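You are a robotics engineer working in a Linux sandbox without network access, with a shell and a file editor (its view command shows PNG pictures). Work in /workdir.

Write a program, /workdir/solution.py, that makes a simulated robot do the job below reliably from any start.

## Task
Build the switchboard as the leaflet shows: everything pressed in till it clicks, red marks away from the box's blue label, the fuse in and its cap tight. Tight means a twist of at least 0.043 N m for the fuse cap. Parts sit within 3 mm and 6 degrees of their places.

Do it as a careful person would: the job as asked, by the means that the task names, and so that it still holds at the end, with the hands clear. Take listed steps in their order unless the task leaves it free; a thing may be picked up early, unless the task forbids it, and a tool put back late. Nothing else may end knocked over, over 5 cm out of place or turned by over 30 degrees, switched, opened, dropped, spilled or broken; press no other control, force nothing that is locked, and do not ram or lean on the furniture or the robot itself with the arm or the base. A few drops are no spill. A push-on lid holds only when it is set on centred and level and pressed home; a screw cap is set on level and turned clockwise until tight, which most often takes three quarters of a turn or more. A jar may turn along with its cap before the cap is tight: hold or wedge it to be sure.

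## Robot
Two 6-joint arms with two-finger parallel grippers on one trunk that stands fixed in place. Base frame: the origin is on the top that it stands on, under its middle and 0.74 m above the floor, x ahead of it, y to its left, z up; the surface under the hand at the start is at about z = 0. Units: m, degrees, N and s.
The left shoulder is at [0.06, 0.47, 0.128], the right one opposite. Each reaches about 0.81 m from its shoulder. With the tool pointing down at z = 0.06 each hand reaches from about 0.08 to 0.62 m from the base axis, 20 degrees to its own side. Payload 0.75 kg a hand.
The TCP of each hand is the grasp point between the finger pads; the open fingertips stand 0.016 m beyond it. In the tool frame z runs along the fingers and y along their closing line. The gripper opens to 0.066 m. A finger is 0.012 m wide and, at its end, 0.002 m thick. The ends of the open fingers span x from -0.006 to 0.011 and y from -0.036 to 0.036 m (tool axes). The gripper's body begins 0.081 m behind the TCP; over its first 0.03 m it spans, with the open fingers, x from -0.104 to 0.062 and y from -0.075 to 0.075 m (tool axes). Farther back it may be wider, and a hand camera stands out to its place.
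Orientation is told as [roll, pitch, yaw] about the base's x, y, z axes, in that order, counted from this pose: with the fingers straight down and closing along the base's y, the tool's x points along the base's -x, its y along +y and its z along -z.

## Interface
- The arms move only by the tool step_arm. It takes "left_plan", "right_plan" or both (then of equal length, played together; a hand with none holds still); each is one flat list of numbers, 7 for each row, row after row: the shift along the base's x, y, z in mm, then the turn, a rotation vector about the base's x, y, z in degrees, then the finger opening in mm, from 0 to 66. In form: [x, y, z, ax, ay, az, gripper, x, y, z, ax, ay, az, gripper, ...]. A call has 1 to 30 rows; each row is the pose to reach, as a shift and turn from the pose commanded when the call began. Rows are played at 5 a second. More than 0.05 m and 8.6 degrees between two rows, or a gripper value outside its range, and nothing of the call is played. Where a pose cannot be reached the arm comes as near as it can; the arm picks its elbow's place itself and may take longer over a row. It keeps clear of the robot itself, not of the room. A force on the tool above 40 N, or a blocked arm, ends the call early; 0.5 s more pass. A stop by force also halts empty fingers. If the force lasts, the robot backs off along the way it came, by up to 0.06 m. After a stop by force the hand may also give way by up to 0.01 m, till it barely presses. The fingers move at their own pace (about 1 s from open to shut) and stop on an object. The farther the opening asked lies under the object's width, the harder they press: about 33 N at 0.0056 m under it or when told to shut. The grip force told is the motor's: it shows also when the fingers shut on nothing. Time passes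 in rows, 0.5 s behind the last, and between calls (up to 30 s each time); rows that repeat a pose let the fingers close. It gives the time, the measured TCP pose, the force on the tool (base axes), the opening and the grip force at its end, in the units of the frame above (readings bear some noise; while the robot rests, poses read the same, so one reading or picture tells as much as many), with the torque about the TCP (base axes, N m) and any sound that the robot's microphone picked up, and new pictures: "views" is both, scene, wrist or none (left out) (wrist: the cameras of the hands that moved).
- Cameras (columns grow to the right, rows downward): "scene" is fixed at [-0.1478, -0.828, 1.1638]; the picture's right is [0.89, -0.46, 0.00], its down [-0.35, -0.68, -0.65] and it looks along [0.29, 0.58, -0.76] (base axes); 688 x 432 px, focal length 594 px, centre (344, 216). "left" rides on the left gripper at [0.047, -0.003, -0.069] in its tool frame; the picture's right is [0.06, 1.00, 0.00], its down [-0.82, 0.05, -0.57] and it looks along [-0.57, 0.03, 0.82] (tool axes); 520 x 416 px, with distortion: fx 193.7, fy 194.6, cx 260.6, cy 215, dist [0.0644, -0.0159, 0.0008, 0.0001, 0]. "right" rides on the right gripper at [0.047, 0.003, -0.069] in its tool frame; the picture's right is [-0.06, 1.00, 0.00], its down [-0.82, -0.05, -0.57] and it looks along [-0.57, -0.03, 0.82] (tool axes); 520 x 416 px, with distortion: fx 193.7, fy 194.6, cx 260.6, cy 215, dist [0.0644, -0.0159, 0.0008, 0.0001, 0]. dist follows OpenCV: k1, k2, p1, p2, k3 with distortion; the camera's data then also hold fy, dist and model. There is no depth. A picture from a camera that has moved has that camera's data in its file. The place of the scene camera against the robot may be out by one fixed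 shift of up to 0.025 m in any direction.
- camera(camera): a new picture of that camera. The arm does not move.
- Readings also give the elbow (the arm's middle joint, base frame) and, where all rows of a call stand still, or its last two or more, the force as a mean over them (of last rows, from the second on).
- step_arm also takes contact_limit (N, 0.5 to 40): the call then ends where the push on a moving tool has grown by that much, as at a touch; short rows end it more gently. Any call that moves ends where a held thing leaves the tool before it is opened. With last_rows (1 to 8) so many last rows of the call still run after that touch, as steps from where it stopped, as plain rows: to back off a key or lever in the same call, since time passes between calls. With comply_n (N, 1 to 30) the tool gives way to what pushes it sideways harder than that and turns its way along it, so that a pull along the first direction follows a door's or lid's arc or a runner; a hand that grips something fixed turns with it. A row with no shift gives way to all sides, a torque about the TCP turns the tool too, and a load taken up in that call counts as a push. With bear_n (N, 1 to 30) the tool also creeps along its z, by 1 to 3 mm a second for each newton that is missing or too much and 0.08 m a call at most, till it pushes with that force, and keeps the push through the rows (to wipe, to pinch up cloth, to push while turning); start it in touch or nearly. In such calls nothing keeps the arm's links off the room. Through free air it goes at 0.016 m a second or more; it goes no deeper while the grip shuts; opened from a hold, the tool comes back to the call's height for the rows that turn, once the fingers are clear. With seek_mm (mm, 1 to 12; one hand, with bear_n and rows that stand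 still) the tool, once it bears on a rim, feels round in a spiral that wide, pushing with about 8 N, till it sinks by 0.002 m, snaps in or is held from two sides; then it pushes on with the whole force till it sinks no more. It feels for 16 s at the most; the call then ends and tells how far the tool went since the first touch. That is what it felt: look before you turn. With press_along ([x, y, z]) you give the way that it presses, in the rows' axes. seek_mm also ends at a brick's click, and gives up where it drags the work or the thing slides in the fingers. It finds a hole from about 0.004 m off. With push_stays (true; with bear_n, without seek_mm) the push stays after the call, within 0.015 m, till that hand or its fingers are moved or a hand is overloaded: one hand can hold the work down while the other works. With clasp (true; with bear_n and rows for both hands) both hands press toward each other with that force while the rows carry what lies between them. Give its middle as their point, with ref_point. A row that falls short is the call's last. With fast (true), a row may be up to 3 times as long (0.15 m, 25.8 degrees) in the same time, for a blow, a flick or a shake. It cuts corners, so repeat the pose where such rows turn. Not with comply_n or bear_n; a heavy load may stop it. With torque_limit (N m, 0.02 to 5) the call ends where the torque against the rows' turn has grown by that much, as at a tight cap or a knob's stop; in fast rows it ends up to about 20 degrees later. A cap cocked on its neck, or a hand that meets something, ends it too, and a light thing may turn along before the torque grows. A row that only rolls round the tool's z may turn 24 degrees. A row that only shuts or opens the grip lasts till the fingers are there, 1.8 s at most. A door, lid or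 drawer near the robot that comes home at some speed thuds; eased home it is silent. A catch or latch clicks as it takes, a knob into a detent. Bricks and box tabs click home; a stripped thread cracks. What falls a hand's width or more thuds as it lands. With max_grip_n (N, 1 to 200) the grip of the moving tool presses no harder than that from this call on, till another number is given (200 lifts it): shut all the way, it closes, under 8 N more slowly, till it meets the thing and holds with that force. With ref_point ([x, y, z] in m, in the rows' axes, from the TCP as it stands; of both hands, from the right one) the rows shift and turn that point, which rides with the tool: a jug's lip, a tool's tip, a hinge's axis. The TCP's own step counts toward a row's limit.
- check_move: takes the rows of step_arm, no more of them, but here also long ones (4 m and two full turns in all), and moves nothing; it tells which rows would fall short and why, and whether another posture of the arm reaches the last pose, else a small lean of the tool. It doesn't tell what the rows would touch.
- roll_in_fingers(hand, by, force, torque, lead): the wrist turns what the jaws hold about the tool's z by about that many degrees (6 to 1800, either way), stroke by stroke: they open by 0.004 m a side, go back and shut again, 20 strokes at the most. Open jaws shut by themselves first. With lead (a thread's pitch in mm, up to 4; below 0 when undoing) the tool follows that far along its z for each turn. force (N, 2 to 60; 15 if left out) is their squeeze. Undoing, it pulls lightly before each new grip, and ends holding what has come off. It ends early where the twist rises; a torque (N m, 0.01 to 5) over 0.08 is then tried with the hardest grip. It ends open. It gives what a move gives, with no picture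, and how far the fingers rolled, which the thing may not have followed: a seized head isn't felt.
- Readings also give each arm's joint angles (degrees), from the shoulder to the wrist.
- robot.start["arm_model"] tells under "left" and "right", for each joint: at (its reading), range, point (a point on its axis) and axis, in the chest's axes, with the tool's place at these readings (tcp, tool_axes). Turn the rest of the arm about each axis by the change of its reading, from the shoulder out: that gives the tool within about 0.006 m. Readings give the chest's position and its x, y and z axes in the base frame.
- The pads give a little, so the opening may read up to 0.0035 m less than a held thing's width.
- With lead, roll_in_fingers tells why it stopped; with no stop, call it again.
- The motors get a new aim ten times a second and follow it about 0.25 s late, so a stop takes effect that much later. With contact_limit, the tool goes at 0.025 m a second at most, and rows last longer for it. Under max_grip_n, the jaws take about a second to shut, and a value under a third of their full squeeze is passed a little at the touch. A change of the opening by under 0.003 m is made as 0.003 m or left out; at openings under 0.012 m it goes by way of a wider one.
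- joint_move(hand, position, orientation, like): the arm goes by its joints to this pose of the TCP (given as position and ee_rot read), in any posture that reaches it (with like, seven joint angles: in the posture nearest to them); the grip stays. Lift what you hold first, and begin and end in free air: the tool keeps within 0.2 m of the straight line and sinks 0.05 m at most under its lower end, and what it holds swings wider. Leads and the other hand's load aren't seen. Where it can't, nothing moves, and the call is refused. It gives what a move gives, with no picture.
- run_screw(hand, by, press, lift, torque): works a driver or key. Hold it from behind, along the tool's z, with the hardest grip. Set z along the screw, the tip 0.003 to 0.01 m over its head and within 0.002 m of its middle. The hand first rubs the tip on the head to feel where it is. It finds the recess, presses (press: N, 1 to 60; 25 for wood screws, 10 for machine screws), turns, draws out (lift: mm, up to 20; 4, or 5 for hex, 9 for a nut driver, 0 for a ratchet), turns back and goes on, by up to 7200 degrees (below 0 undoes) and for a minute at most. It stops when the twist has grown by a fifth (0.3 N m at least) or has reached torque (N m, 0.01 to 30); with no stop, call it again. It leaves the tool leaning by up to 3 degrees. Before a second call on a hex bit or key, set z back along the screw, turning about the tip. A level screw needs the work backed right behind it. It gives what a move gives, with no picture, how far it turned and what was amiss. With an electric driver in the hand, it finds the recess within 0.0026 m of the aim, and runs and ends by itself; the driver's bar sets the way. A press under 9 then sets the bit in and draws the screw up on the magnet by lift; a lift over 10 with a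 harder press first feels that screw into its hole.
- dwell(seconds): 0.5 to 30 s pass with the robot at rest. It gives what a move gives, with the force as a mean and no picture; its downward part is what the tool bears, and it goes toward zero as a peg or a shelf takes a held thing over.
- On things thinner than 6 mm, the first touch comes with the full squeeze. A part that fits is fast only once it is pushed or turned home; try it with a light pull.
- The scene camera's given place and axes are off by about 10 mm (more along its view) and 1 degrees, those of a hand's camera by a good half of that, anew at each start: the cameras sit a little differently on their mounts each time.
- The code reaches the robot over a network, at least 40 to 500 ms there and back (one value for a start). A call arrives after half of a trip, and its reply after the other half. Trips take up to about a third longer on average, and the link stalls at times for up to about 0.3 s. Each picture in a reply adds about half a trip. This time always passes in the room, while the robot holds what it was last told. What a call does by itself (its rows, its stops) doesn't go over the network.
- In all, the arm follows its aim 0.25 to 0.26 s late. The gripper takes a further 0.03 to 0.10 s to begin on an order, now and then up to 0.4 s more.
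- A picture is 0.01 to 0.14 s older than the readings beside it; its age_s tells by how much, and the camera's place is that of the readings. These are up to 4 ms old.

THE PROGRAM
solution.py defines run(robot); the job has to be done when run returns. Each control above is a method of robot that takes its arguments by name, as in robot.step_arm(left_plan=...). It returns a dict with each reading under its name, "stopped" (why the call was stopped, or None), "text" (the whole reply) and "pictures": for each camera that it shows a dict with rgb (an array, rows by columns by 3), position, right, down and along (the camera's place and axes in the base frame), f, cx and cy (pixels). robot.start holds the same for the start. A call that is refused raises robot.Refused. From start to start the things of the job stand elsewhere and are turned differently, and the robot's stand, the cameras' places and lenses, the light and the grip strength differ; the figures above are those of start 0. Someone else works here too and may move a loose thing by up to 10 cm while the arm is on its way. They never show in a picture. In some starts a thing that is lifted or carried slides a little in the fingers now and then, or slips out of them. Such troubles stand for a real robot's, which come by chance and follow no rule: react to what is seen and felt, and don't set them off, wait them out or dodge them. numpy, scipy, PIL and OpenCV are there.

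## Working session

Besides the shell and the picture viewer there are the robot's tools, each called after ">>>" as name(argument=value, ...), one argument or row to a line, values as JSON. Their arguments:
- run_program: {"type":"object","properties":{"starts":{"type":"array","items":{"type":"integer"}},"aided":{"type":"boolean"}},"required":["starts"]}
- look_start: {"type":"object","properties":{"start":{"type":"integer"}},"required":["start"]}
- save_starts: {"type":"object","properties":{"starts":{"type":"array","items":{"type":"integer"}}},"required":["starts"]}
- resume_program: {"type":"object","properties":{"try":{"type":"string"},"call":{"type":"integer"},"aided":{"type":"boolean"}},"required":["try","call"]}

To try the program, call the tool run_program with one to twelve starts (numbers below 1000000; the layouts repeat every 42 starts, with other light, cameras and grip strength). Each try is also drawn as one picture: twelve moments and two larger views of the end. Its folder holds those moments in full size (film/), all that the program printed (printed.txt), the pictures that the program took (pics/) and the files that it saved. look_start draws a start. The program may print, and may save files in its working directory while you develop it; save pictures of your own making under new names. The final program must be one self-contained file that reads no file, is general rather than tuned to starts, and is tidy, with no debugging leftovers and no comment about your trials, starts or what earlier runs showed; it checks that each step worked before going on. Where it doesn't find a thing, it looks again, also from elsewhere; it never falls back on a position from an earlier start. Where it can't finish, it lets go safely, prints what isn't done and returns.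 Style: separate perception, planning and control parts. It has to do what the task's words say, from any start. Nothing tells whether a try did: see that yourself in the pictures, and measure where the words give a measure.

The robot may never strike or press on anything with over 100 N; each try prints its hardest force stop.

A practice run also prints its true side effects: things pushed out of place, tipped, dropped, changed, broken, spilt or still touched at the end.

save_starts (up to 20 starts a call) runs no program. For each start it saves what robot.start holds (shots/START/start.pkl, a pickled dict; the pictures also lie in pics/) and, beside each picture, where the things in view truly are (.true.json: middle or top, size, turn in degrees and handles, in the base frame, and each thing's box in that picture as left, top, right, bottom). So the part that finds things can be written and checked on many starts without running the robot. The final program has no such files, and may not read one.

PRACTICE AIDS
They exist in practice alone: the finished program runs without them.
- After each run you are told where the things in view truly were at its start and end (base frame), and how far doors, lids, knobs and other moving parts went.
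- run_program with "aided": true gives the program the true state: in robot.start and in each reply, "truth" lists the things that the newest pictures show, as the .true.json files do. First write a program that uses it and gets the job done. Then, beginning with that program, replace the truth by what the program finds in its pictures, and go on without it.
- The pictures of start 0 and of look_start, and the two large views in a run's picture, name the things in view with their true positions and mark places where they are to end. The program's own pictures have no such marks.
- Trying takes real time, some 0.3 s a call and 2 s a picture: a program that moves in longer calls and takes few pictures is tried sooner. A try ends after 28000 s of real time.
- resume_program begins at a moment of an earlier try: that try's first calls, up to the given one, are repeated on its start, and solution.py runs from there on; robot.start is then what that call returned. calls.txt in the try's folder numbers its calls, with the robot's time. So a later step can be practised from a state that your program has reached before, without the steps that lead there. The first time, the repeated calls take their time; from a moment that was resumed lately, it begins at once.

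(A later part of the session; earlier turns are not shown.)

```bash
cd /workdir; cat src/00_head.py src/10_geometry.py src/20_parts.py
```

```text
"""Builds the switchboard of the leaflet with two soft arms and their hand cameras.

Lengths are in mm and angles in radians, except at the robot's interface. Poses are 4 x 4 matrices.
"""
import contextlib
import functools
import itertools

import cv2
import numpy as np
from scipy import ndimage
from scipy.optimize import least_squares
from scipy.spatial import ConvexHull
from scipy.spatial.transform import Rotation

DEG = np.pi / 180
X, Y, Z = np.eye(3)


class Trouble(Exception):
    """A step didn't work out."""


class Missing(Trouble):
    """A part was sought everywhere in vain."""


class Misfit(Trouble):
    """A part doesn't go into its place, or doesn't click there."""

    def __init__(self, part, how):
        super().__init__(f'the {part.kind} did not {how}')
        self.part = part
# ======================================================================================================
# Geometry
# ======================================================================================================

def turn(vector):
    """Rotation matrices of rotation vectors."""
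    vector = np.asarray(vector, float)
    return Rotation.from_rotvec(vector.reshape(-1, 3)).as_matrix().reshape(vector.shape + (3,))


def rotvec(matrix):
    return Rotation.from_matrix(matrix).as_rotvec()


def rigid(rotation=np.eye(3), place=(0, 0, 0)):
    pose = np.zeros(np.broadcast_shapes(np.shape(rotation)[:-2], np.shape(place)[:-1]) + (4, 4))
    pose[..., :3, :3], pose[..., :3, 3], pose[..., 3, 3] = rotation, place, 1
    return pose


def shift(vector):
    return rigid(place=vector)


def planar(x, y, yaw, z=0):
    x, y, yaw, z = np.broadcast_arrays(x, y, yaw, z)
    return rigid(turn(yaw[..., None] * Z), np.stack([x, y, z], -1))


def inverse(pose):
    back = np.swapaxes(pose[..., :3, :3], -1, -2)
    return rigid(back, -(back @ pose[..., :3, 3:])[..., 0])


def apply(pose, points):
    """Points (n x 3, or a single one) carried by a pose or by each of a stack of poses."""
    offset = pose[..., :3, 3] if np.ndim(points) == 1 else pose[..., None, :3, 3]
    return np.asarray(points, float) @ np.swapaxes(pose[..., :3, :3], -1, -2) + offset


def twist(change):
    """The pose of a small change: a shift and a rotation vector."""
    change = np.asarray(change, float)
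    return rigid(turn(change[..., 3:]), change[..., :3])


def untwist(pose):
    return np.concatenate([pose[..., :3, 3], rotvec(pose[..., :3, :3])], -1)


def adjoint(pose):
    """Takes a small change from a pose's own axes to its parent's."""
    rotation = pose[:3, :3]
    return np.block([[rotation, np.cross(pose[:3, 3], rotation.T).T], [np.zeros((3, 3)), rotation]])


def blend(first, last, shares):
    """Poses on the straight way between two."""
    shares = np.asarray(shares, float)[..., None]
    swing = rotvec(last[:3, :3] @ first[:3, :3].T)
    return rigid(turn(shares * swing) @ first[:3, :3], first[:3, 3] + shares * (last[:3, 3] - first[:3, 3]))


def norm(vectors):
    return np.sqrt(np.einsum('...i,...i', vectors, vectors))


def unit(vectors):
    return vectors / (norm(vectors)[..., None] + 1e-12)


def heading(vector):
    return np.arctan2(vector[..., 1], vector[..., 0])


def angle_between(first, second):
    return np.arccos(np.clip((unit(first) * unit(second)).sum(-1), -1, 1))


def lattice(*axes):
    return np.stack(np.meshgrid(*axes, indexing='ij'), -1).reshape(-1, len(axes)).astype(float)


# ======================================================================================================
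# The robot's build
# ======================================================================================================

HANDS = ('left', 'right')
SIDE = {'left': 1, 'right': -1}
SHOULDER = {hand: np.array([60, 470 * SIDE[hand], 128.0]) for hand in HANDS}
UPPER_ARM, FOREARM, HAND_LENGTH = np.array([59.45, 0, 300]), 300.0, 199.8
JOINT_RANGE = np.array([[-175, 175], [-104, 70], [2, 178], [-175, 175], [-105, 126], [-175, 175]]) * DEG
DOWN = np.diag([-1.0, 1, -1])
OPEN = 66.0

# Edges of a finger, told from the plane of its pad: the tip's two corners and the ways back from them.
TIP_FRONT, TIP_REAR = np.array([7.685, 0.254, 16.06]), np.array([-2.148, -0.157, 14.87])
EDGE_FRONT, EDGE_REAR = np.array([0.183, 0.485, -1]), np.array([-0.374, 0.105, -1])
TIP = np.array([2.8, 0, 15.5])
CAMERA_MOUNT = {
    hand: rigid(Rotation.from_matrix([[0.06 * s, -0.8168, -0.5738], [0.9982, 0.049 * s, 0.0342 * s],
                                      [0, -0.5748, 0.8183]]).as_matrix(), (46.8, -2.75 * s, -68.5))
    for hand, s in SIDE.items()}


def chain(hand, joints):
    """The tool's pose and the places of elbow and wrist at these joint angles."""
    angle = np.moveaxis(np.asarray(joints, float), -1, 0)[..., None]
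    roll = -SIDE[hand] * Z
    rotation = turn(angle[0] * roll) @ turn(angle[1] * Y)
    elbow = SHOULDER[hand] + rotation @ UPPER_ARM
    rotation = rotation @ turn(angle[2] * Y)
    wrist = elbow + rotation[..., 2] * FOREARM
    rotation = rotation @ turn(angle[3] * roll) @ turn(angle[4] * Y) @ turn(angle[5] * roll)
    return rigid(rotation, wrist + rotation[..., 2] * HAND_LENGTH), elbow, wrist


def solve_joints(hand, pose):
    """Joint angles, elbow up, for tool poses. Beyond its reach the arm is left straight."""
    sign, upper = -SIDE[hand], norm(UPPER_ARM)
    wrist = pose[..., :3, 3] - pose[..., :3, 2] * HAND_LENGTH - SHOULDER[hand]
    azimuth, crank = heading(wrist), np.arctan2(UPPER_ARM[0], UPPER_ARM[2])
    bend = np.arccos(np.clip((norm(wrist) ** 2 - upper ** 2 - FOREARM ** 2) / (2 * upper * FOREARM), -1, 1))
    lean = (np.arctan2(norm(wrist[..., :2]), wrist[..., 2])
            - np.arctan2(FOREARM * np.sin(bend), upper + FOREARM * np.cos(bend)))
    rest = turn(-(lean + bend)[..., None] * Y) @ turn(-azimuth[..., None] * Z) @ pose[..., :3, :3]
    return np.stack([sign * azimuth, lean - crank, bend + crank,
                     sign * np.arctan2(rest[..., 1, 2], rest[..., 0, 2]),
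                     np.arccos(np.clip(rest[..., 2, 2], -1, 1)),
                     sign * np.arctan2(rest[..., 2, 1], -rest[..., 2, 0])], -1)


def gravity_load(hand, joints):
    """The links' weight about each joint, in units of one link at 100 mm."""
    pose, elbow, wrist = chain(hand, joints)
    middles = [(SHOULDER[hand] + elbow) / 2, (elbow + wrist) / 2, wrist + 80 * pose[..., :3, 2]]
    across = turn(-SIDE[hand] * joints[..., :1] * Z)[..., 1]
    along = unit(wrist - elbow) * -SIDE[hand]
    pitch = (turn(joints[..., 3:4] * along) @ across[..., None])[..., 0]
    load = np.zeros(np.shape(joints))
    for joint, point, axis, first in ((1, SHOULDER[hand], across, 0), (2, elbow, across, 1),
                                      (3, wrist, along, 2), (4, wrist, pitch, 2)):
        load[..., joint] = sum((np.cross(m - point, -Z) * axis).sum(-1) for m in middles[first:]) / 100
    return load
# ======================================================================================================
# The parts, and where the leaflet puts them
# ======================================================================================================

# Classes of pixels, and the paints of the parts: a class and a colour in a white-balanced picture.
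TABLE, WHITE, DARK, SLATE, WARM, RED, GREEN = range(7)
PAINT = {'table': (TABLE, (85, 112, 106)), 'white': (WHITE, (165, 172, 176)), 'steel': (WHITE, (110, 125, 140)),
         'dark': (DARK, (46, 48, 56)), 'black': (DARK, (24, 24, 28)), 'slate': (SLATE, (95, 105, 122)),
         'tan': (WARM, (150, 135, 85)), 'wood': (WARM, (160, 125, 80)), 'yellow': (WARM, (165, 153, 54)),
         'red': (RED, (140, 40, 40)), 'green': (GREEN, (35, 120, 60))}

PITCH, ROW, PLATE_TOP = 22.5, 39.0, 40.0
BODY_HEIGHT, FACE_HEIGHT, KNOB_HEIGHT = 22.0, 31.0, 16.0
NARROW = ('switch', 'fuse holder', 'pilot light', 'bell push')
WIDE = ('socket', 'regulator')


def cuboid(xs, ys, zs):
    return lattice(xs, ys, zs)


def rod(radius, zs, x=0, y=0, sides=16):
    angles = np.arange(sides) * 2 * np.pi / sides
    return np.array([(x + radius * np.cos(a), y + radius * np.sin(a), z) for z in zs for a in angles])


def both(half):
    return -half, half


class Shape:
    """A part as painted convex solids, with points along its edges and the ways in which it can rest.

    With by_hue it is sought by its outer edges alone, and by their change of hue rather than of brightness.
    """

    def __init__(self, solids, rests, turns=1, spacing=2.0, by_hue=False):
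        self.turns, self.by_hue, self.paints = turns, by_hue, [paint for paint, _ in solids]
        self.classes = np.array([PAINT[paint][0] for paint, _ in solids])
        self.colours = np.array([PAINT[paint][1] for paint, _ in solids], float)
        self.solids = [corners for _, corners in solids]
        self.corners = np.concatenate(self.solids)
        self.low, self.high = self.corners.min(0), self.corners.max(0)
        self.middle, self.radius = (self.low + self.high) / 2, norm(self.high - self.low) / 2
        self.rests = [self.resting(turn(np.array(rest) * DEG)) for rest in rests]
        planes, edges = [], []
        for corners in self.solids:
            hull = ConvexHull(corners)
            _, first, face = np.unique(hull.equations.round(4) + 0.0, axis=0, return_index=True, return_inverse=True)
            planes.append(hull.equations[first])
            for one, (triangle, neighbours) in enumerate(zip(hull.simplices, hull.neighbors)):
                for corner, other in enumerate(neighbours):
                    if other > one and face[one] != face[other]:
                        a, b = corners[np.delete(triangle, corner)]
                        count = max(1, round(norm(b - a) / spacing))
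                        edges += [(a + (b - a) * (k + 0.5) / count, (b - a) / count,
                                   hull.equations[one, :3], hull.equations[other, :3]) for k in range(count)]
        self.planes = np.concatenate(planes)
        self.owner = np.repeat(np.arange(len(planes)), [len(p) for p in planes])
        self.first_plane = np.searchsorted(self.owner, np.arange(len(planes)))
        edges = np.array(edges)
        if by_hue:
            edges = edges[(np.abs(edges[:, 0, :2]) > self.high[:2] - 0.1).any(1)]
        self.points, self.steps, self.sides = edges[:, 0], edges[:, 1], edges[:, 2:]

    def resting(self, rotation):
        """The pose in which the part, turned so, lies on the table with its middle over the origin."""
        middle = rotation @ self.middle
        return rigid(rotation, (-middle[0], -middle[1], -(self.corners @ rotation[2]).min()))

    def cast(self, origin, rays):
        """For each ray: how far along it the part is met, on which solid, and the normal there."""
        slope = (self.planes[:, :3] @ rays.T).astype(np.float32)
        slope[slope == 0] = 1e-9
        depth = -(self.planes[:, :3] @ origin + self.planes[:, 3]).astype(np.float32)[:, None] / slope
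        entries = np.where(slope < 0, depth, -np.inf)
        near = np.maximum.reduceat(entries, self.first_plane)
        far = np.minimum.reduceat(np.where(slope > 0, depth, np.inf), self.first_plane)
        near[(near > far) | (near < 0)] = np.inf
        solid = near.argmin(0)
        face = np.where(self.owner[:, None] == solid, entries, -np.inf).argmax(0)
        return near.min(0), solid, self.planes[face, :3]

    def surface(self, random, count=4000):
        """Points strewn over the part's surface, with their normals and classes."""
        samples = []
        for origin in self.middle + 10 * self.radius * unit(random.normal(size=(count // 10, 3))):
            rays = random.uniform(self.middle - self.radius, self.middle + self.radius, (40, 3)) - origin
            depth, solid, normals = self.cast(origin, rays)
            hit = np.isfinite(depth)
            samples.append(np.c_[origin + rays[hit] * depth[hit, None], normals[hit], self.classes[solid[hit]]])
        samples = random.permutation(np.concatenate(samples))
        return samples[:, :3], samples[:, 3:6], samples[:, 6].astype(int)

    def gap(self, points):
        """From the nearest solid's farthest plane: a close lower bound of the distance."""
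        return np.maximum.reduceat(points @ self.planes[:, :3].T + self.planes[:, 3], self.first_plane, axis=-1).min(-1)

    def distance(self, points):
        """From the part's bounding box; below zero inside it."""
        beyond = np.abs(points - self.middle) - (self.high - self.low) / 2
        return norm(np.maximum(beyond, 0)) + np.maximum.reduce(list(np.moveaxis(beyond, -1, 0))).clip(max=0)


def box_shape():
    wall, slot, divider = 3, 19.45, 1.57
    x, y, plate = 88 - wall, 78 - wall, (PLATE_TOP - 12, PLATE_TOP)
    solids = [('white', cuboid(both(88), (s * y, s * 78), (0, PLATE_TOP))) for s in both(1)]
    solids += [('white', cuboid((s * x, s * 88), both(y), (0, PLATE_TOP))) for s in both(1)]
    solids += [('slate', cuboid(both(x), ys, plate)) for ys in ((-y, -ROW - slot), both(ROW - slot), (ROW + slot, y))]
    for row, cuts in ((ROW, (-2, 0, 1)), (-ROW, (-2, -1, 0, 1))):
        bars = [(s * x, s * (3 * PITCH - divider)) for s in both(1)]
        bars += [(cut * PITCH - divider, cut * PITCH + divider) for cut in cuts]
        solids += [('slate', cuboid(xs, (row - slot, row + slot), plate)) for xs in bars]
    return Shape(solids + [('black', cuboid(both(x), both(y), (1, 15)))], [(0, 0, 0)], spacing=3.0)


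def module_shape(wide, face, turns=1):
    body, cap = (20.5, 22.2) if wide else (9.3, 11.0)
    foot = cuboid(both(body - 2), both(17.1), [0])
    solids = [('dark', np.concatenate([foot, cuboid(both(body), both(19.1), (3, BODY_HEIGHT))])),
              ('white', cuboid(both(cap), both(22.5), (BODY_HEIGHT, FACE_HEIGHT)))]
    rests = [(0, 0, 0), (0, 85, 0), (0, -85, 0), (80, 0, 0), (-80, 0, 0), (0, 180, 0)]
    return Shape(solids + face, rests, turns)


def rocker(half, ys, proud):
    """A piece of the switch's sloping rocker."""
    return np.array([(x, y, z) for x in both(half) for y in ys for z in (30, 33.5 - 0.067 * y + proud)])


def frame_shape():
    """The frame's opening widens toward the bottom."""
    bars = [[cuboid(both(74), (s * (22.9 + flare), s * 29.3), zs), cuboid((s * (67.7 + flare), s * 74), both(25), zs)]
            for s in both(1) for flare, zs in ((0, (7, 8)), (2.1, [0]))]
    bars = [np.concatenate(pair) for upper, lower in (bars[:2], bars[2:]) for pair in zip(upper, lower)]
    return Shape([('tan', bar) for bar in bars], [(0, 0, 0), (90, 0, 0), (180, 0, 0)], turns=2, spacing=2.5, by_hue=True)


PRINT = (30, FACE_HEIGHT + 0.1)
BELL = ((5.8, -6.4), (3, 3.5), (1.2, 5.4))
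ROUND_RESTS = [(0, 0, 0), (0, 90, 0), (0, 180, 0)]
SHAPES = {
    'box': box_shape(),
    'switch': module_shape(False, [('white', rocker(9.4, both(20.5), 0)), ('red', rocker(4, (15.6, 18.5), 0.1))]),
    'fuse holder': module_shape(False, [('dark', rod(5.9, (30, 35.2)))], turns=2),
    'pilot light': module_shape(False, [('green', cuboid(both(6.3), both(13.1), (30, 32)))], turns=2),
    'bell push': module_shape(False, [('yellow', cuboid(both(9), (-16.6, 13.4), (30, 33.3))),
                                      ('black', np.concatenate([cuboid(both(half), [y], (33, 33.4)) for half, y in BELL])),
                                      ('red', cuboid(both(3.8), (16.6, 19.5), PRINT))]),
    'socket': module_shape(True, [('red', cuboid(both(3.9), (18.1, 20.9), PRINT)),
                                  ('black', rod(4.1, PRINT, 0, 10.4, 10))]
                           + [('black', rod(2.7, PRINT, x, -11.6, 8)) for x in both(9.55)]),
    'regulator': module_shape(True, [('red', cuboid(both(3.9), (17.2, 20), PRINT)), ('steel', rod(3, (30, 40.5)))]),
    'frame': frame_shape(),
    'knob': Shape([('dark', rod(12.4, (0.1, KNOB_HEIGHT))), ('red', cuboid(both(1.5), (1, 12), (15, 16.1))),
                   ('black', rod(3.3, (0, 1), sides=8))], ROUND_RESTS),
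    'fuse cap': Shape([('dark', rod(9.15, (0.1, 17.8))), ('black', rod(6.8, (0, 1), sides=12))], ROUND_RESTS, turns=12),
    'fuse': Shape([('steel', rod(3, (0, 5), sides=12)), ('white', rod(3, (5, 27), sides=12)),
                   ('steel', rod(3, (27, 32), sides=12))], ROUND_RESTS[:2], turns=12, spacing=0.8),
    'block': Shape([('wood', cuboid(both(22), both(22), (0, 15.5)))], [(0, 0, 0)], turns=4),
}
# The robot's own footings: each arm's plate and column, and the post between the arms.
ARM_FOOT = Shape([('dark', apply(planar(0, 0, np.pi / 8), rod(108, (0, 12), sides=8))), ('dark', rod(61, (0, 85), sides=12))], [], spacing=50)
POST = Shape([('white', rod(50, (0, 30), sides=12)), ('dark', rod(30, (0, 200), sides=8))], [], spacing=50)
FOOTINGS = [(ARM_FOOT, shift(SHOULDER[hand] * (1, 1, 0))) for hand in HANDS] + [(POST, np.eye(4))]
FUSE_IN_BLOCK = shift(5 * Z)
FRAME_OVER = rigid(turn(np.pi * X), 8 * Z)

# The modules in the leaflet's order, each with its middle in the box's frame. The blue label is at -y.
SLOTS = [(kind, shift((x * PITCH, y, PLATE_TOP - BODY_HEIGHT))) for kind, x, y in (
    ('switch', -2.5, ROW), ('socket', -1, ROW), ('switch', 0.5, ROW), ('socket', 2, ROW),
    ('fuse holder', -2.5, -ROW), ('pilot light', -1.5, -ROW), ('switch', -0.5, -ROW),
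    ('bell push', 0.5, -ROW), ('regulator', 2, -ROW))]
FRAME_SEATS = [shift((0, y, PLATE_TOP)) for y in (ROW, -ROW)]
HOLDER, REGULATOR = 4, 8
# In their modules' frames: the seat of the knob and of the fuse cap, the fuse's seat, and the tops of neck and shaft.
FACE_SEAT, FUSE_SEAT, NECK_TOP, SHAFT_TOP = shift(FACE_HEIGHT * Z), shift(14 * Z), 35.2, 40.5
CAP_ON_NECK, CAP_PITCH = shift(33.5 * Z), 1.4
```

```bash
cd /workdir; cat src/50_control.py src/55_skills.py | head -420
```

```text
# ======================================================================================================
# Control
# ======================================================================================================

FRICTION_BAND = np.array([0.13, 0.62, 0.39, 0.13, 0.18, 0.17]) * DEG
SAG = np.array([0, 0.115, 0.105, 0.6, 0.45, 0]) * DEG
STIFFNESS = np.array([100, 360, 400, 60, 125, 15]) * 1000.0  # N mm per radian


class Arm:
    """Moves one arm by its joint readings, and makes up for the friction and sag of its joints."""

    def __init__(self, robot, hand):
        self.robot, self.hand, self.reply = robot, hand, robot.start
        self.jaws, self.band = OPEN, FRICTION_BAND.copy()
        self.command, self.moves = self.aim(self.joints, 0), 0
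        self.casts, self.clicks = [], 0

    def reading(self, name):
        return np.array(self.reply[f'{self.hand}_{name}'], float)

    @property
    def pose(self):
        rotation = Rotation.from_euler('xyz', self.reading('ee_rot'), degrees=True).as_matrix()
        return rigid(rotation @ DOWN, 1000 * self.reading('position'))

    @property
    def joints(self):
        return solve_joints(self.hand, self.pose)

    @property
    def opening(self):
        return 1000 * float(self.reading('opening'))

    @property
    def force(self):
        return self.reading('wrist_force')

    @property
    def roll_torque(self):
        """The torque against a clockwise turn of the tool about its z, which only the last joint's friction blurs."""
        return -self.reading('torque') @ self.pose[:3, 2]

    def aim(self, joints, way):
        """The pose to command so that the joints, moving these ways, come to these angles."""
        load = gravity_load(self.hand, joints)
        band = self.band * np.maximum(1, load / 7.5)
        return chain(self.hand, joints - SAG * load + way * band)[0]

    def rows(self, poses):
        turns = rotvec(poses[:, :3, :3] @ self.command[:3, :3].T) / DEG
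        for last, this in zip(turns, turns[1:]):
            if norm(this - last) > norm(this - 360 * unit(this) - last):
                this -= 360 * unit(this)
        return np.c_[poses[:, :3, 3] - self.command[:3, 3], turns, np.full(len(poses), self.jaws)].ravel().tolist()

    def play(self, poses, **options):
        """Commands these poses one after the other, and tells whether all of them were played."""
        rows, last = [], self.command
        for pose in poses:
            gap = untwist(inverse(last) @ pose)
            count = int(max(norm(gap[:3]) / 45, norm(gap[3:]) / (8.2 * DEG))) + 1
            rows.extend(blend(last, pose, np.arange(1, count + 1) / count))
            last = pose
        rows = np.array(rows)
        while len(rows):
            near = norm(rotvec(rows[:30, :3, :3] @ self.command[:3, :3].T)) < 150 * DEG
            count = len(near) if near.all() else near.argmin()
            self.reply = self.robot.step_arm(**{f'{self.hand}_plan': self.rows(rows[:count])}, **options)
            self.clicks += any(word in self.reply['text'] for word in ('snap', 'click'))
            note('    heard', extra(self.reply)) if 'heard' in self.reply['text'] else 0  #D
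            if self.reply['stopped'] or 'out of reach' in self.reply['text']:
                note('stop', self.hand, extra(self.reply))  #D
                self.command, self.moves = self.aim(self.joints, 0), 0
                return False
            self.command, rows = rows[count - 1], rows[count:]
        return True

    def follow(self, path, free=False):
        """Takes the joints along a path of angles, and leaves them at rest in the middle of their friction.

        What they fall short by teaches their friction, and where the robot's own command stands. A wide miss is
        taken at its word only where the path ends in free air.
        """
        path, before = np.array(path), self.joints
        steps = np.diff(np.vstack([before, path]), axis=0)
        ways = np.sign(steps) * (np.abs(steps) > 0.03 * DEG / len(path))
        poses = list(self.aim(path, ways))
        if not self.play(poses + [poses[-1]] * 2 + [self.aim(path[-1], 0)]):
            return False
        short = (path[-1] - self.joints) * np.abs(ways[-1])
        meant, reached = chain(self.hand, np.array([path[-1], path[-1] - short]))[0]
        miss = untwist(inverse(meant) @ reached)
        size = max(norm(miss[:3]) / 6, norm(miss[3:]) / (1.5 * DEG))
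        note('   WIDE', self.hand, free, self.moves, miss / [1, 1, 1, DEG, DEG, DEG], short / DEG) if size > 1 else 0  #D
        self.moves = min(self.moves + 1, 2 if free and size > 1.5 else 4)
        self.command = self.command @ twist(miss / max(self.moves, size * self.moves ** 2 / 5))
        if size < 1.5:
            self.band = np.clip(self.band + 0.07 * np.clip(short * ways[-1], -1.5 * DEG, 1.5 * DEG) * (0.3, 1, 1, 0, 0, 0),
                                0.7 * FRICTION_BAND, 1.5 * FRICTION_BAND)
        return True

    def press(self, joints, way, force=np.zeros(3)):
        """Aims the joints at these angles and, through their springs, adds a force at the fingertips."""
        moves = apply(chain(self.hand, joints + 1e-6 * np.eye(6))[0], TIP) - apply(chain(self.hand, joints)[0], TIP)
        pose = self.aim(joints + moves @ force / 1e-6 / STIFFNESS, way)
        return self.play([blend(self.command, pose, 0.5), pose, pose, pose])

    def set_jaws(self, opening):
        self.jaws = float(np.clip(opening, 0, OPEN))
        self.play([self.command] * 2)

    def view(self):
        self.play([self.command], views='wrist')
        view = View(self.reply['pictures'][self.hand], self.hand, self.joints, self.opening, self.casts)
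        self.casts = (self.casts + [view.cast])[:18]
        return view
PARKED = {hand: radial_pose(hand, 0, 230, 290) for hand in HANDS}
IN_HAND = spread((0.9, 0.4, 0.9), (0.7, 1.2, 0.7))
HOPS = np.array([0 * Z, 1.2 * Y, -1.2 * Y, 1.6 * X, -1.6 * X, 0 * Z])
TIGHT = 2 * 0.043  # N m
CAP_OPENING = 30.0
BOX_CREEP = spread((2, 2, 0), (0, 0, 1))


class Worker:
    """Looks, takes and sets down, with the map kept up to date."""

    def __init__(self, robot):
        self.robot, self.world = robot, World()
        self.planner = Planner(self.world)
        self.arms = {hand: Arm(robot, hand) for hand in HANDS}
        self.busy, self.load, self.width, self.jolted, self.failed_grips = None, None, 0.0, False, []
        self.troubles = Trouble, robot.Refused, np.linalg.LinAlgError

    def where(self, hand):
        return self.world.hand_pose(hand, self.arms[hand].joints)

    def check_load(self, hand):
        """Notices where the carried part has left the fingers."""
        if self.load is not None and self.arms[hand].opening < max(self.width - 8, 0.25 * self.width):
            thing, self.load = self.load, None
            self.world.lose(thing, self.where(hand)[:3, 3])
            raise Trouble(f'the {thing.kind} slipped out of the fingers')

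    def follow(self, hand, path, free):
        done = self.arms[hand].follow(path, free)
        self.check_load(hand)
        return done

    def glide(self, hand, pose, step=12.0, free=False):
        """Moves the hand straight to a pose."""
        here = self.where(hand)
        gap = untwist(inverse(here) @ pose)
        count = int(max(norm(gap[:3]) / step, norm(gap[3:]) / (4 * DEG))) + 1
        return self.follow(hand, self.world.joints_for(hand, blend(here, pose, np.arange(1, count + 1) / count)), free)

    def rise(self, hand, height=HOVER, way=Z):
        return self.glide(hand, raised(hand, shift(height * way) @ self.where(hand), 0, 602), free=height > 20)

    def lower(self, hand, pose, limit=6.0, step=3.0):
        """Lets the hand down to a pose in small steps. Tells how far above it something bore it up, or 0."""
        arm, height = self.arms[hand], self.where(hand)[2, 3] - pose[2, 3]
        way = np.sign(self.world.joints_for(hand, pose) - self.world.joints_for(hand, shift(Z) @ pose)) * (0, 1, 1, 0, 1, 0)
        for left in np.linspace(height, 0, int(abs(height) / step) + 2)[1:]:
            arm.press(self.world.joints_for(hand, shift(left * Z) @ pose), way)
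            self.check_load(hand)
            height = self.where(hand)[2, 3] - pose[2, 3]
            if height < 0.3:
                break
            if arm.force[2] > limit:
                note('   borne', height, arm.force)  #D
                arm.press(self.world.joints_for(hand, shift(height * Z) @ pose), way)
                self.jolted = True
                return height
        return 0

    def bear(self, hand, pose, forces, floor=-np.inf):
        """Bears down with these forces in turn, over the place of a pose and no lower than a floor above it.

        Tells whether something clicked.
        """
        arm, clicks = self.arms[hand], self.arms[hand].clicks
        way = np.sign(self.world.joints_for(hand, pose) - self.world.joints_for(hand, shift(Z) @ pose)) * (0, 1, 1, 0, 1, 0)
        push = np.zeros(3)
        if not forces or self.where(hand)[2, 3] - pose[2, 3] < floor:
            return False
        for force in forces:
            height = self.where(hand)[2, 3] - pose[2, 3]
            if height < floor:
                break
            push[2] = -force
            went = arm.press(self.world.joints_for(hand, shift(height * Z) @ pose), way, push)
            note('   bear', force, arm.force, (self.where(hand) - pose)[:3, 3])  #D
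            push[:2] += 0.4 * arm.force[:2]
            if arm.clicks > clicks or not went:
                break
        arm.press(self.world.joints_for(hand, shift((self.where(hand)[2, 3] - pose[2, 3]) * Z) @ pose), 0)
        return arm.clicks > clicks

    def change_to(self, hand):
        """Gets the other hand out of this one's way."""
        if self.busy not in (None, hand):
            self.travel(self.busy, PARKED[self.busy])
        self.busy = hand

    def travel(self, hand, pose):
        """Takes the hand round the obstacles to a pose."""
        self.change_to(hand)
        arm = self.arms[hand]
        width = arm.jaws - JAW_ROOM if self.load is None else self.width
        for _ in range(2):
            paths = self.planner.routes(hand, arm.joints, pose, width, self.load)
            path = next((path for path in paths if self.clears_body(hand, path, arm.jaws)), paths[0])
            if self.follow(hand, path, free=True):
                return
        raise Trouble(f'the {hand} arm was stopped on its way')

    def clears_body(self, hand, path, opening):
        """Asks the robot about a path of joint angles that comes near its own body."""
        arm, path = self.arms[hand], np.array(path)
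        if not near_the_body(chain(hand, path)[0]):
            return True
        rows = np.reshape(arm.rows(arm.aim(path[::-len(path) // 30][::-1], 0)), (-1, 7))
        rows[:, 6] = opening
        text = self.robot.check_move(**{f'{hand}_plan': rows.ravel().tolist()})['text']
        note('   check', chain(hand, path[-1])[0][:3, 3], text[:150]) if 'short' in text else 0  #D
        return 'body' not in text

    def reachable(self, hand, pose, width):
        """Rules out grips that have failed, and poses that the robot's own body is in the way of."""
        for other, failed in self.failed_grips:
            if other == hand and norm(pose[:3, 3] - failed[:3, 3]) < 15 and norm(untwist(inverse(failed) @ pose)[3:]) < 12 * DEG:
                return False
        if not near_the_body(pose):
            return True
        over = raised(hand, pose, 200, 580)
        descent = within_range(self.world.joints_for(hand, blend(over, shift(-3 * Z) @ pose, np.linspace(0, 1, 6))))
        return self.clears_body(hand, [*joint_steps(self.arms[hand].joints, descent[0]), *descent], min(width + JAW_ROOM, OPEN))

    def look(self, hand, reach=280, lost=None):
        """Takes a picture and brings the map up to date with it.

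        The fuse is so small that its grip tells its pose better than a picture, till it has met something.
        """
        view = self.arms[hand].view()
        self.world.prepare(view)
        self.check_load(hand)
        if self.load is not None and (self.load.kind != 'fuse' or self.jolted):
            self.world.track(view, self.load)
        self.world.sweep(view, reach, lost)
        self.planner.relief.carve(view, self.world.camera(view))
        return view

    def look_at_box(self, hand):
        """Takes a picture in which the box, or most of what is in it, has to be where it is thought to be."""
        view = self.look(hand)
        if self.world.box.seen_in is not view and not self.world.measure_contents(view):
            self.rise(hand)
            self.find_box()
            raise Trouble('the box had moved')
        return view

    def calibrate(self, hand):
        """Finds how a camera sits on its hand, in front of other backgrounds too if the fingers don't show well."""
        arm, fits = self.arms[hand], []
        for place in (None, PARKED[hand], *itertools.islice(survey_poses(hand), 3)):
            if place is not None:
                self.travel(hand, place)
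            views = []
            for opening in (22, 44, OPEN):
                arm.set_jaws(opening)
                views.append(arm.view())
            fits.append(find_mount(views))
            note(hand, 'mount', (fits[-1][1] - CAMERA_MOUNT[hand])[:3, 3], fits[-1][0])  #D
            if fits[-1][0] > 0.85:
                break
        self.world.mounts[hand] = max(fits, key=lambda fit: fit[0])[1]

    def survey(self):
        for hand in HANDS:
            self.calibrate(hand)
            self.travel(hand, PARKED[hand])
        views = []
        for hand in HANDS[::-1]:
            for pose in survey_poses(hand):
                self.travel(hand, pose)
                views.append(self.arms[hand].view())
        if not learn_world(self.world, views):
            raise Trouble('the box was not found')
        for view in views:
            self.world.sweep(view)
        for view in views:
            self.planner.relief.carve(view, self.world.camera(view))
        self.planner.relief.update(self.world)

    def lose_sight_of(self, thing):
        """Drops a part from the map, or the block that it stands in, so that it is sought anew."""
        self.world.lose(thing if thing.parent in (None, self.world.box) else thing.parent, self.world.pose_of(thing)[:3, 3])

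    def give_up_grip(self, thing, hand, pose, why):
        self.failed_grips.append((hand, pose))
        thing.failed_grips += 1
        if thing.failed_grips > 1 or thing.kind == 'fuse' and thing.parent is None:
            self.lose_sight_of(thing)
        raise Trouble(why)

    def take(self, thing, carry):
        """Grips a part as planned and lifts it. Tells False, with the hand still clear, if the plan is out of date."""
        world, hand, arm = self.world, carry.hand, self.arms[carry.hand]
        planned, kind = world.pose_of(thing), thing.kind
        way, fallen_fuse = way_out(thing, planned @ carry.grip), kind == 'fuse' and thing.parent is None
        if hand != self.busy:
            self.change_to(hand)
            if not self.reachable(hand, planned @ carry.grip, carry.width):
                return False
        arm.jaws = min(carry.width + JAW_ROOM, OPEN)
        self.travel(hand, shift(HOVER * way) @ planned @ carry.grip)
        for height in (16, 0):
            view = self.look(hand)
            if thing.parent is not None:
                world.measure(view, thing)
            change = untwist(inverse(planned) @ world.pose_of(thing))
            note('  take', thing.kind, height, thing.seen_in is view, change / [1, 1, 1, DEG, DEG, DEG])  #D
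            if thing not in world.things or thing.kind != kind or norm(change[:3]) > 10 or norm(change[3:]) > 12 * DEG:
                if not height:
                    self.rise(hand, HOVER - 16, way)
                return False
            if height and view not in (thing.seen_in, thing.parent and thing.parent.seen_in) and not fallen_fuse:
                self.give_up_grip(thing, hand, planned @ carry.grip, f'the {kind} is not clearly seen')
            pose = world.pose_of(thing) @ carry.grip
            if not self.glide(hand, shift(height * way) @ pose):
                self.give_up_grip(thing, hand, pose, f'the hand could not get down to the {kind}')
        for tolerance in (1.2, 1.2, 1.6, 2, 2):
            if np.abs(self.where(hand)[:3, 3] - pose[:3, 3]).max() > tolerance and norm(arm.force) < 10:
                self.glide(hand, pose)
        if fallen_fuse and abs(planned[2, 2]) < 0.5:
            self.lower(hand, shift(-2 * Z) @ pose, 4, 1)
        miss = (inverse(self.where(hand)) @ pose)[:3, 3]
        arm.set_jaws(0)
        note('  grip', miss, 'opening', arm.opening, carry.width)  #D
        opening = arm.opening
        if not max(-5, -carry.width / 2) < opening - carry.width < 2:
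            arm.set_jaws(carry.width + JAW_ROOM)
            self.rise(hand, HOVER, way)
            if kind == 'fuse' and thing.parent is not None and opening < 1 and thing.seen_in is not view:
                self.lose_sight_of(thing)
                world.empty_blocks()
            world.loosen(thing, spread((5, 5, 0), (0, 0, 10)))
            self.look(hand)
            self.give_up_grip(thing, hand, pose, f'the grip on the {kind} is wrong')
        world.put(thing, shift(miss * (1, 0, 1)) @ inverse(carry.grip), IN_HAND, hand)
        if kind == 'knob':
            world.loosen(thing, turned(spread(0, (0, 0, 6)), inverse(thing.pose)))
        self.load, self.width, self.jolted = thing, carry.width, False
        thing.seen_in, thing.failed_grips = None, 0
        if kind == 'fuse':
            world.empty_blocks()
        self.rise(hand)
        self.look(hand)
        note('  held', untwist(thing.pose @ carry.grip) / [1, 1, 1, DEG, DEG, DEG])  #D
        return True

    def release(self, room=JAW_ROOM):
        thing, hand = self.load, self.load.parent
        pose = self.where(hand) @ thing.pose
        self.load = None
        self.arms[hand].set_jaws(self.width + room)
        self.world.put(thing, pose, spread(2, 3))
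        return pose

    def set_down(self, carry):
        """Stands the carried part on the table."""
        thing, hand = self.load, carry.hand
        self.travel(hand, shift(HOVER * Z) @ carry.target @ inverse(thing.pose))
        spin = thing.pose
        self.look(hand)
        if norm(untwist(inverse(spin) @ thing.pose)[3:]) > 8 * DEG:
            return
        lowest = off_the_table((carry.target @ inverse(thing.pose))[None], self.width)[0]
        self.glide(hand, shift(6 * Z) @ lowest)
        self.glide(hand, lowest, 3)
        pose = self.release()
        note('  set down', untwist(inverse(carry.target) @ pose) / [1, 1, 1, DEG, DEG, DEG])  #D
        self.world.put(thing, shift((pose - carry.target)[:3, 3] * (1, 1, 0)) @ carry.target, spread((2.5, 2.5, 0.25), (0.4, 0.4, 4)))
        self.rise(hand, HOVER, way_out(thing, lowest))
        self.look(hand)

    def lay_down(self):
        """Gets rid of a load that is held so awkwardly that it can't be stood anywhere."""
        thing, hand = self.load, self.load.parent
        pose = self.planner.laying_pose(thing, self.width)
        self.travel(hand, shift(HOVER * Z) @ pose)
        self.glide(hand, shift(8 * Z) @ pose)
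        self.lower(hand, pose)
        self.world.lose(thing, self.release(2 * JAW_ROOM)[:3, 3])
        self.rise(hand, 2 * HOVER)

    def hand_for(self, host, pose):
        """Where the hand must be for its load to be at a pose in another thing's frame."""
        pose = self.world.pose_of(host) @ pose @ inverse(self.load.pose)
        if self.planner.strain(self.load.parent, pose).max() > 1.3:
            raise Trouble(f'the place of the {self.load.kind} is out of reach in this grip')
        return pose

    def bring(self, thing, host=None, goals=np.zeros((0, 4, 4)), costs=()):
        """Carries a part, with regrips on the table as needed, till it hangs over one of these poses in the
        host's frame, and tells which. Without goals it is stood upright on the table."""
        world, kind = self.world, thing.kind
        for _ in range(14):
            if thing not in world.things or (thing.kind != kind and host):
                raise Trouble(f'the {kind} is not where or what it seemed')
            self.planner.relief.update(world)
            carry = self.planner.next_carry(thing, world.pose_of(host) @ goals if host else goals, costs,
                                            self.reachable, self.width, host if host is not world.box else None)
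            if carry is None:
                if self.load is not None and not host:
                    self.lay_down()
                elif self.load is None:
                    self.lose_sight_of(thing)
```

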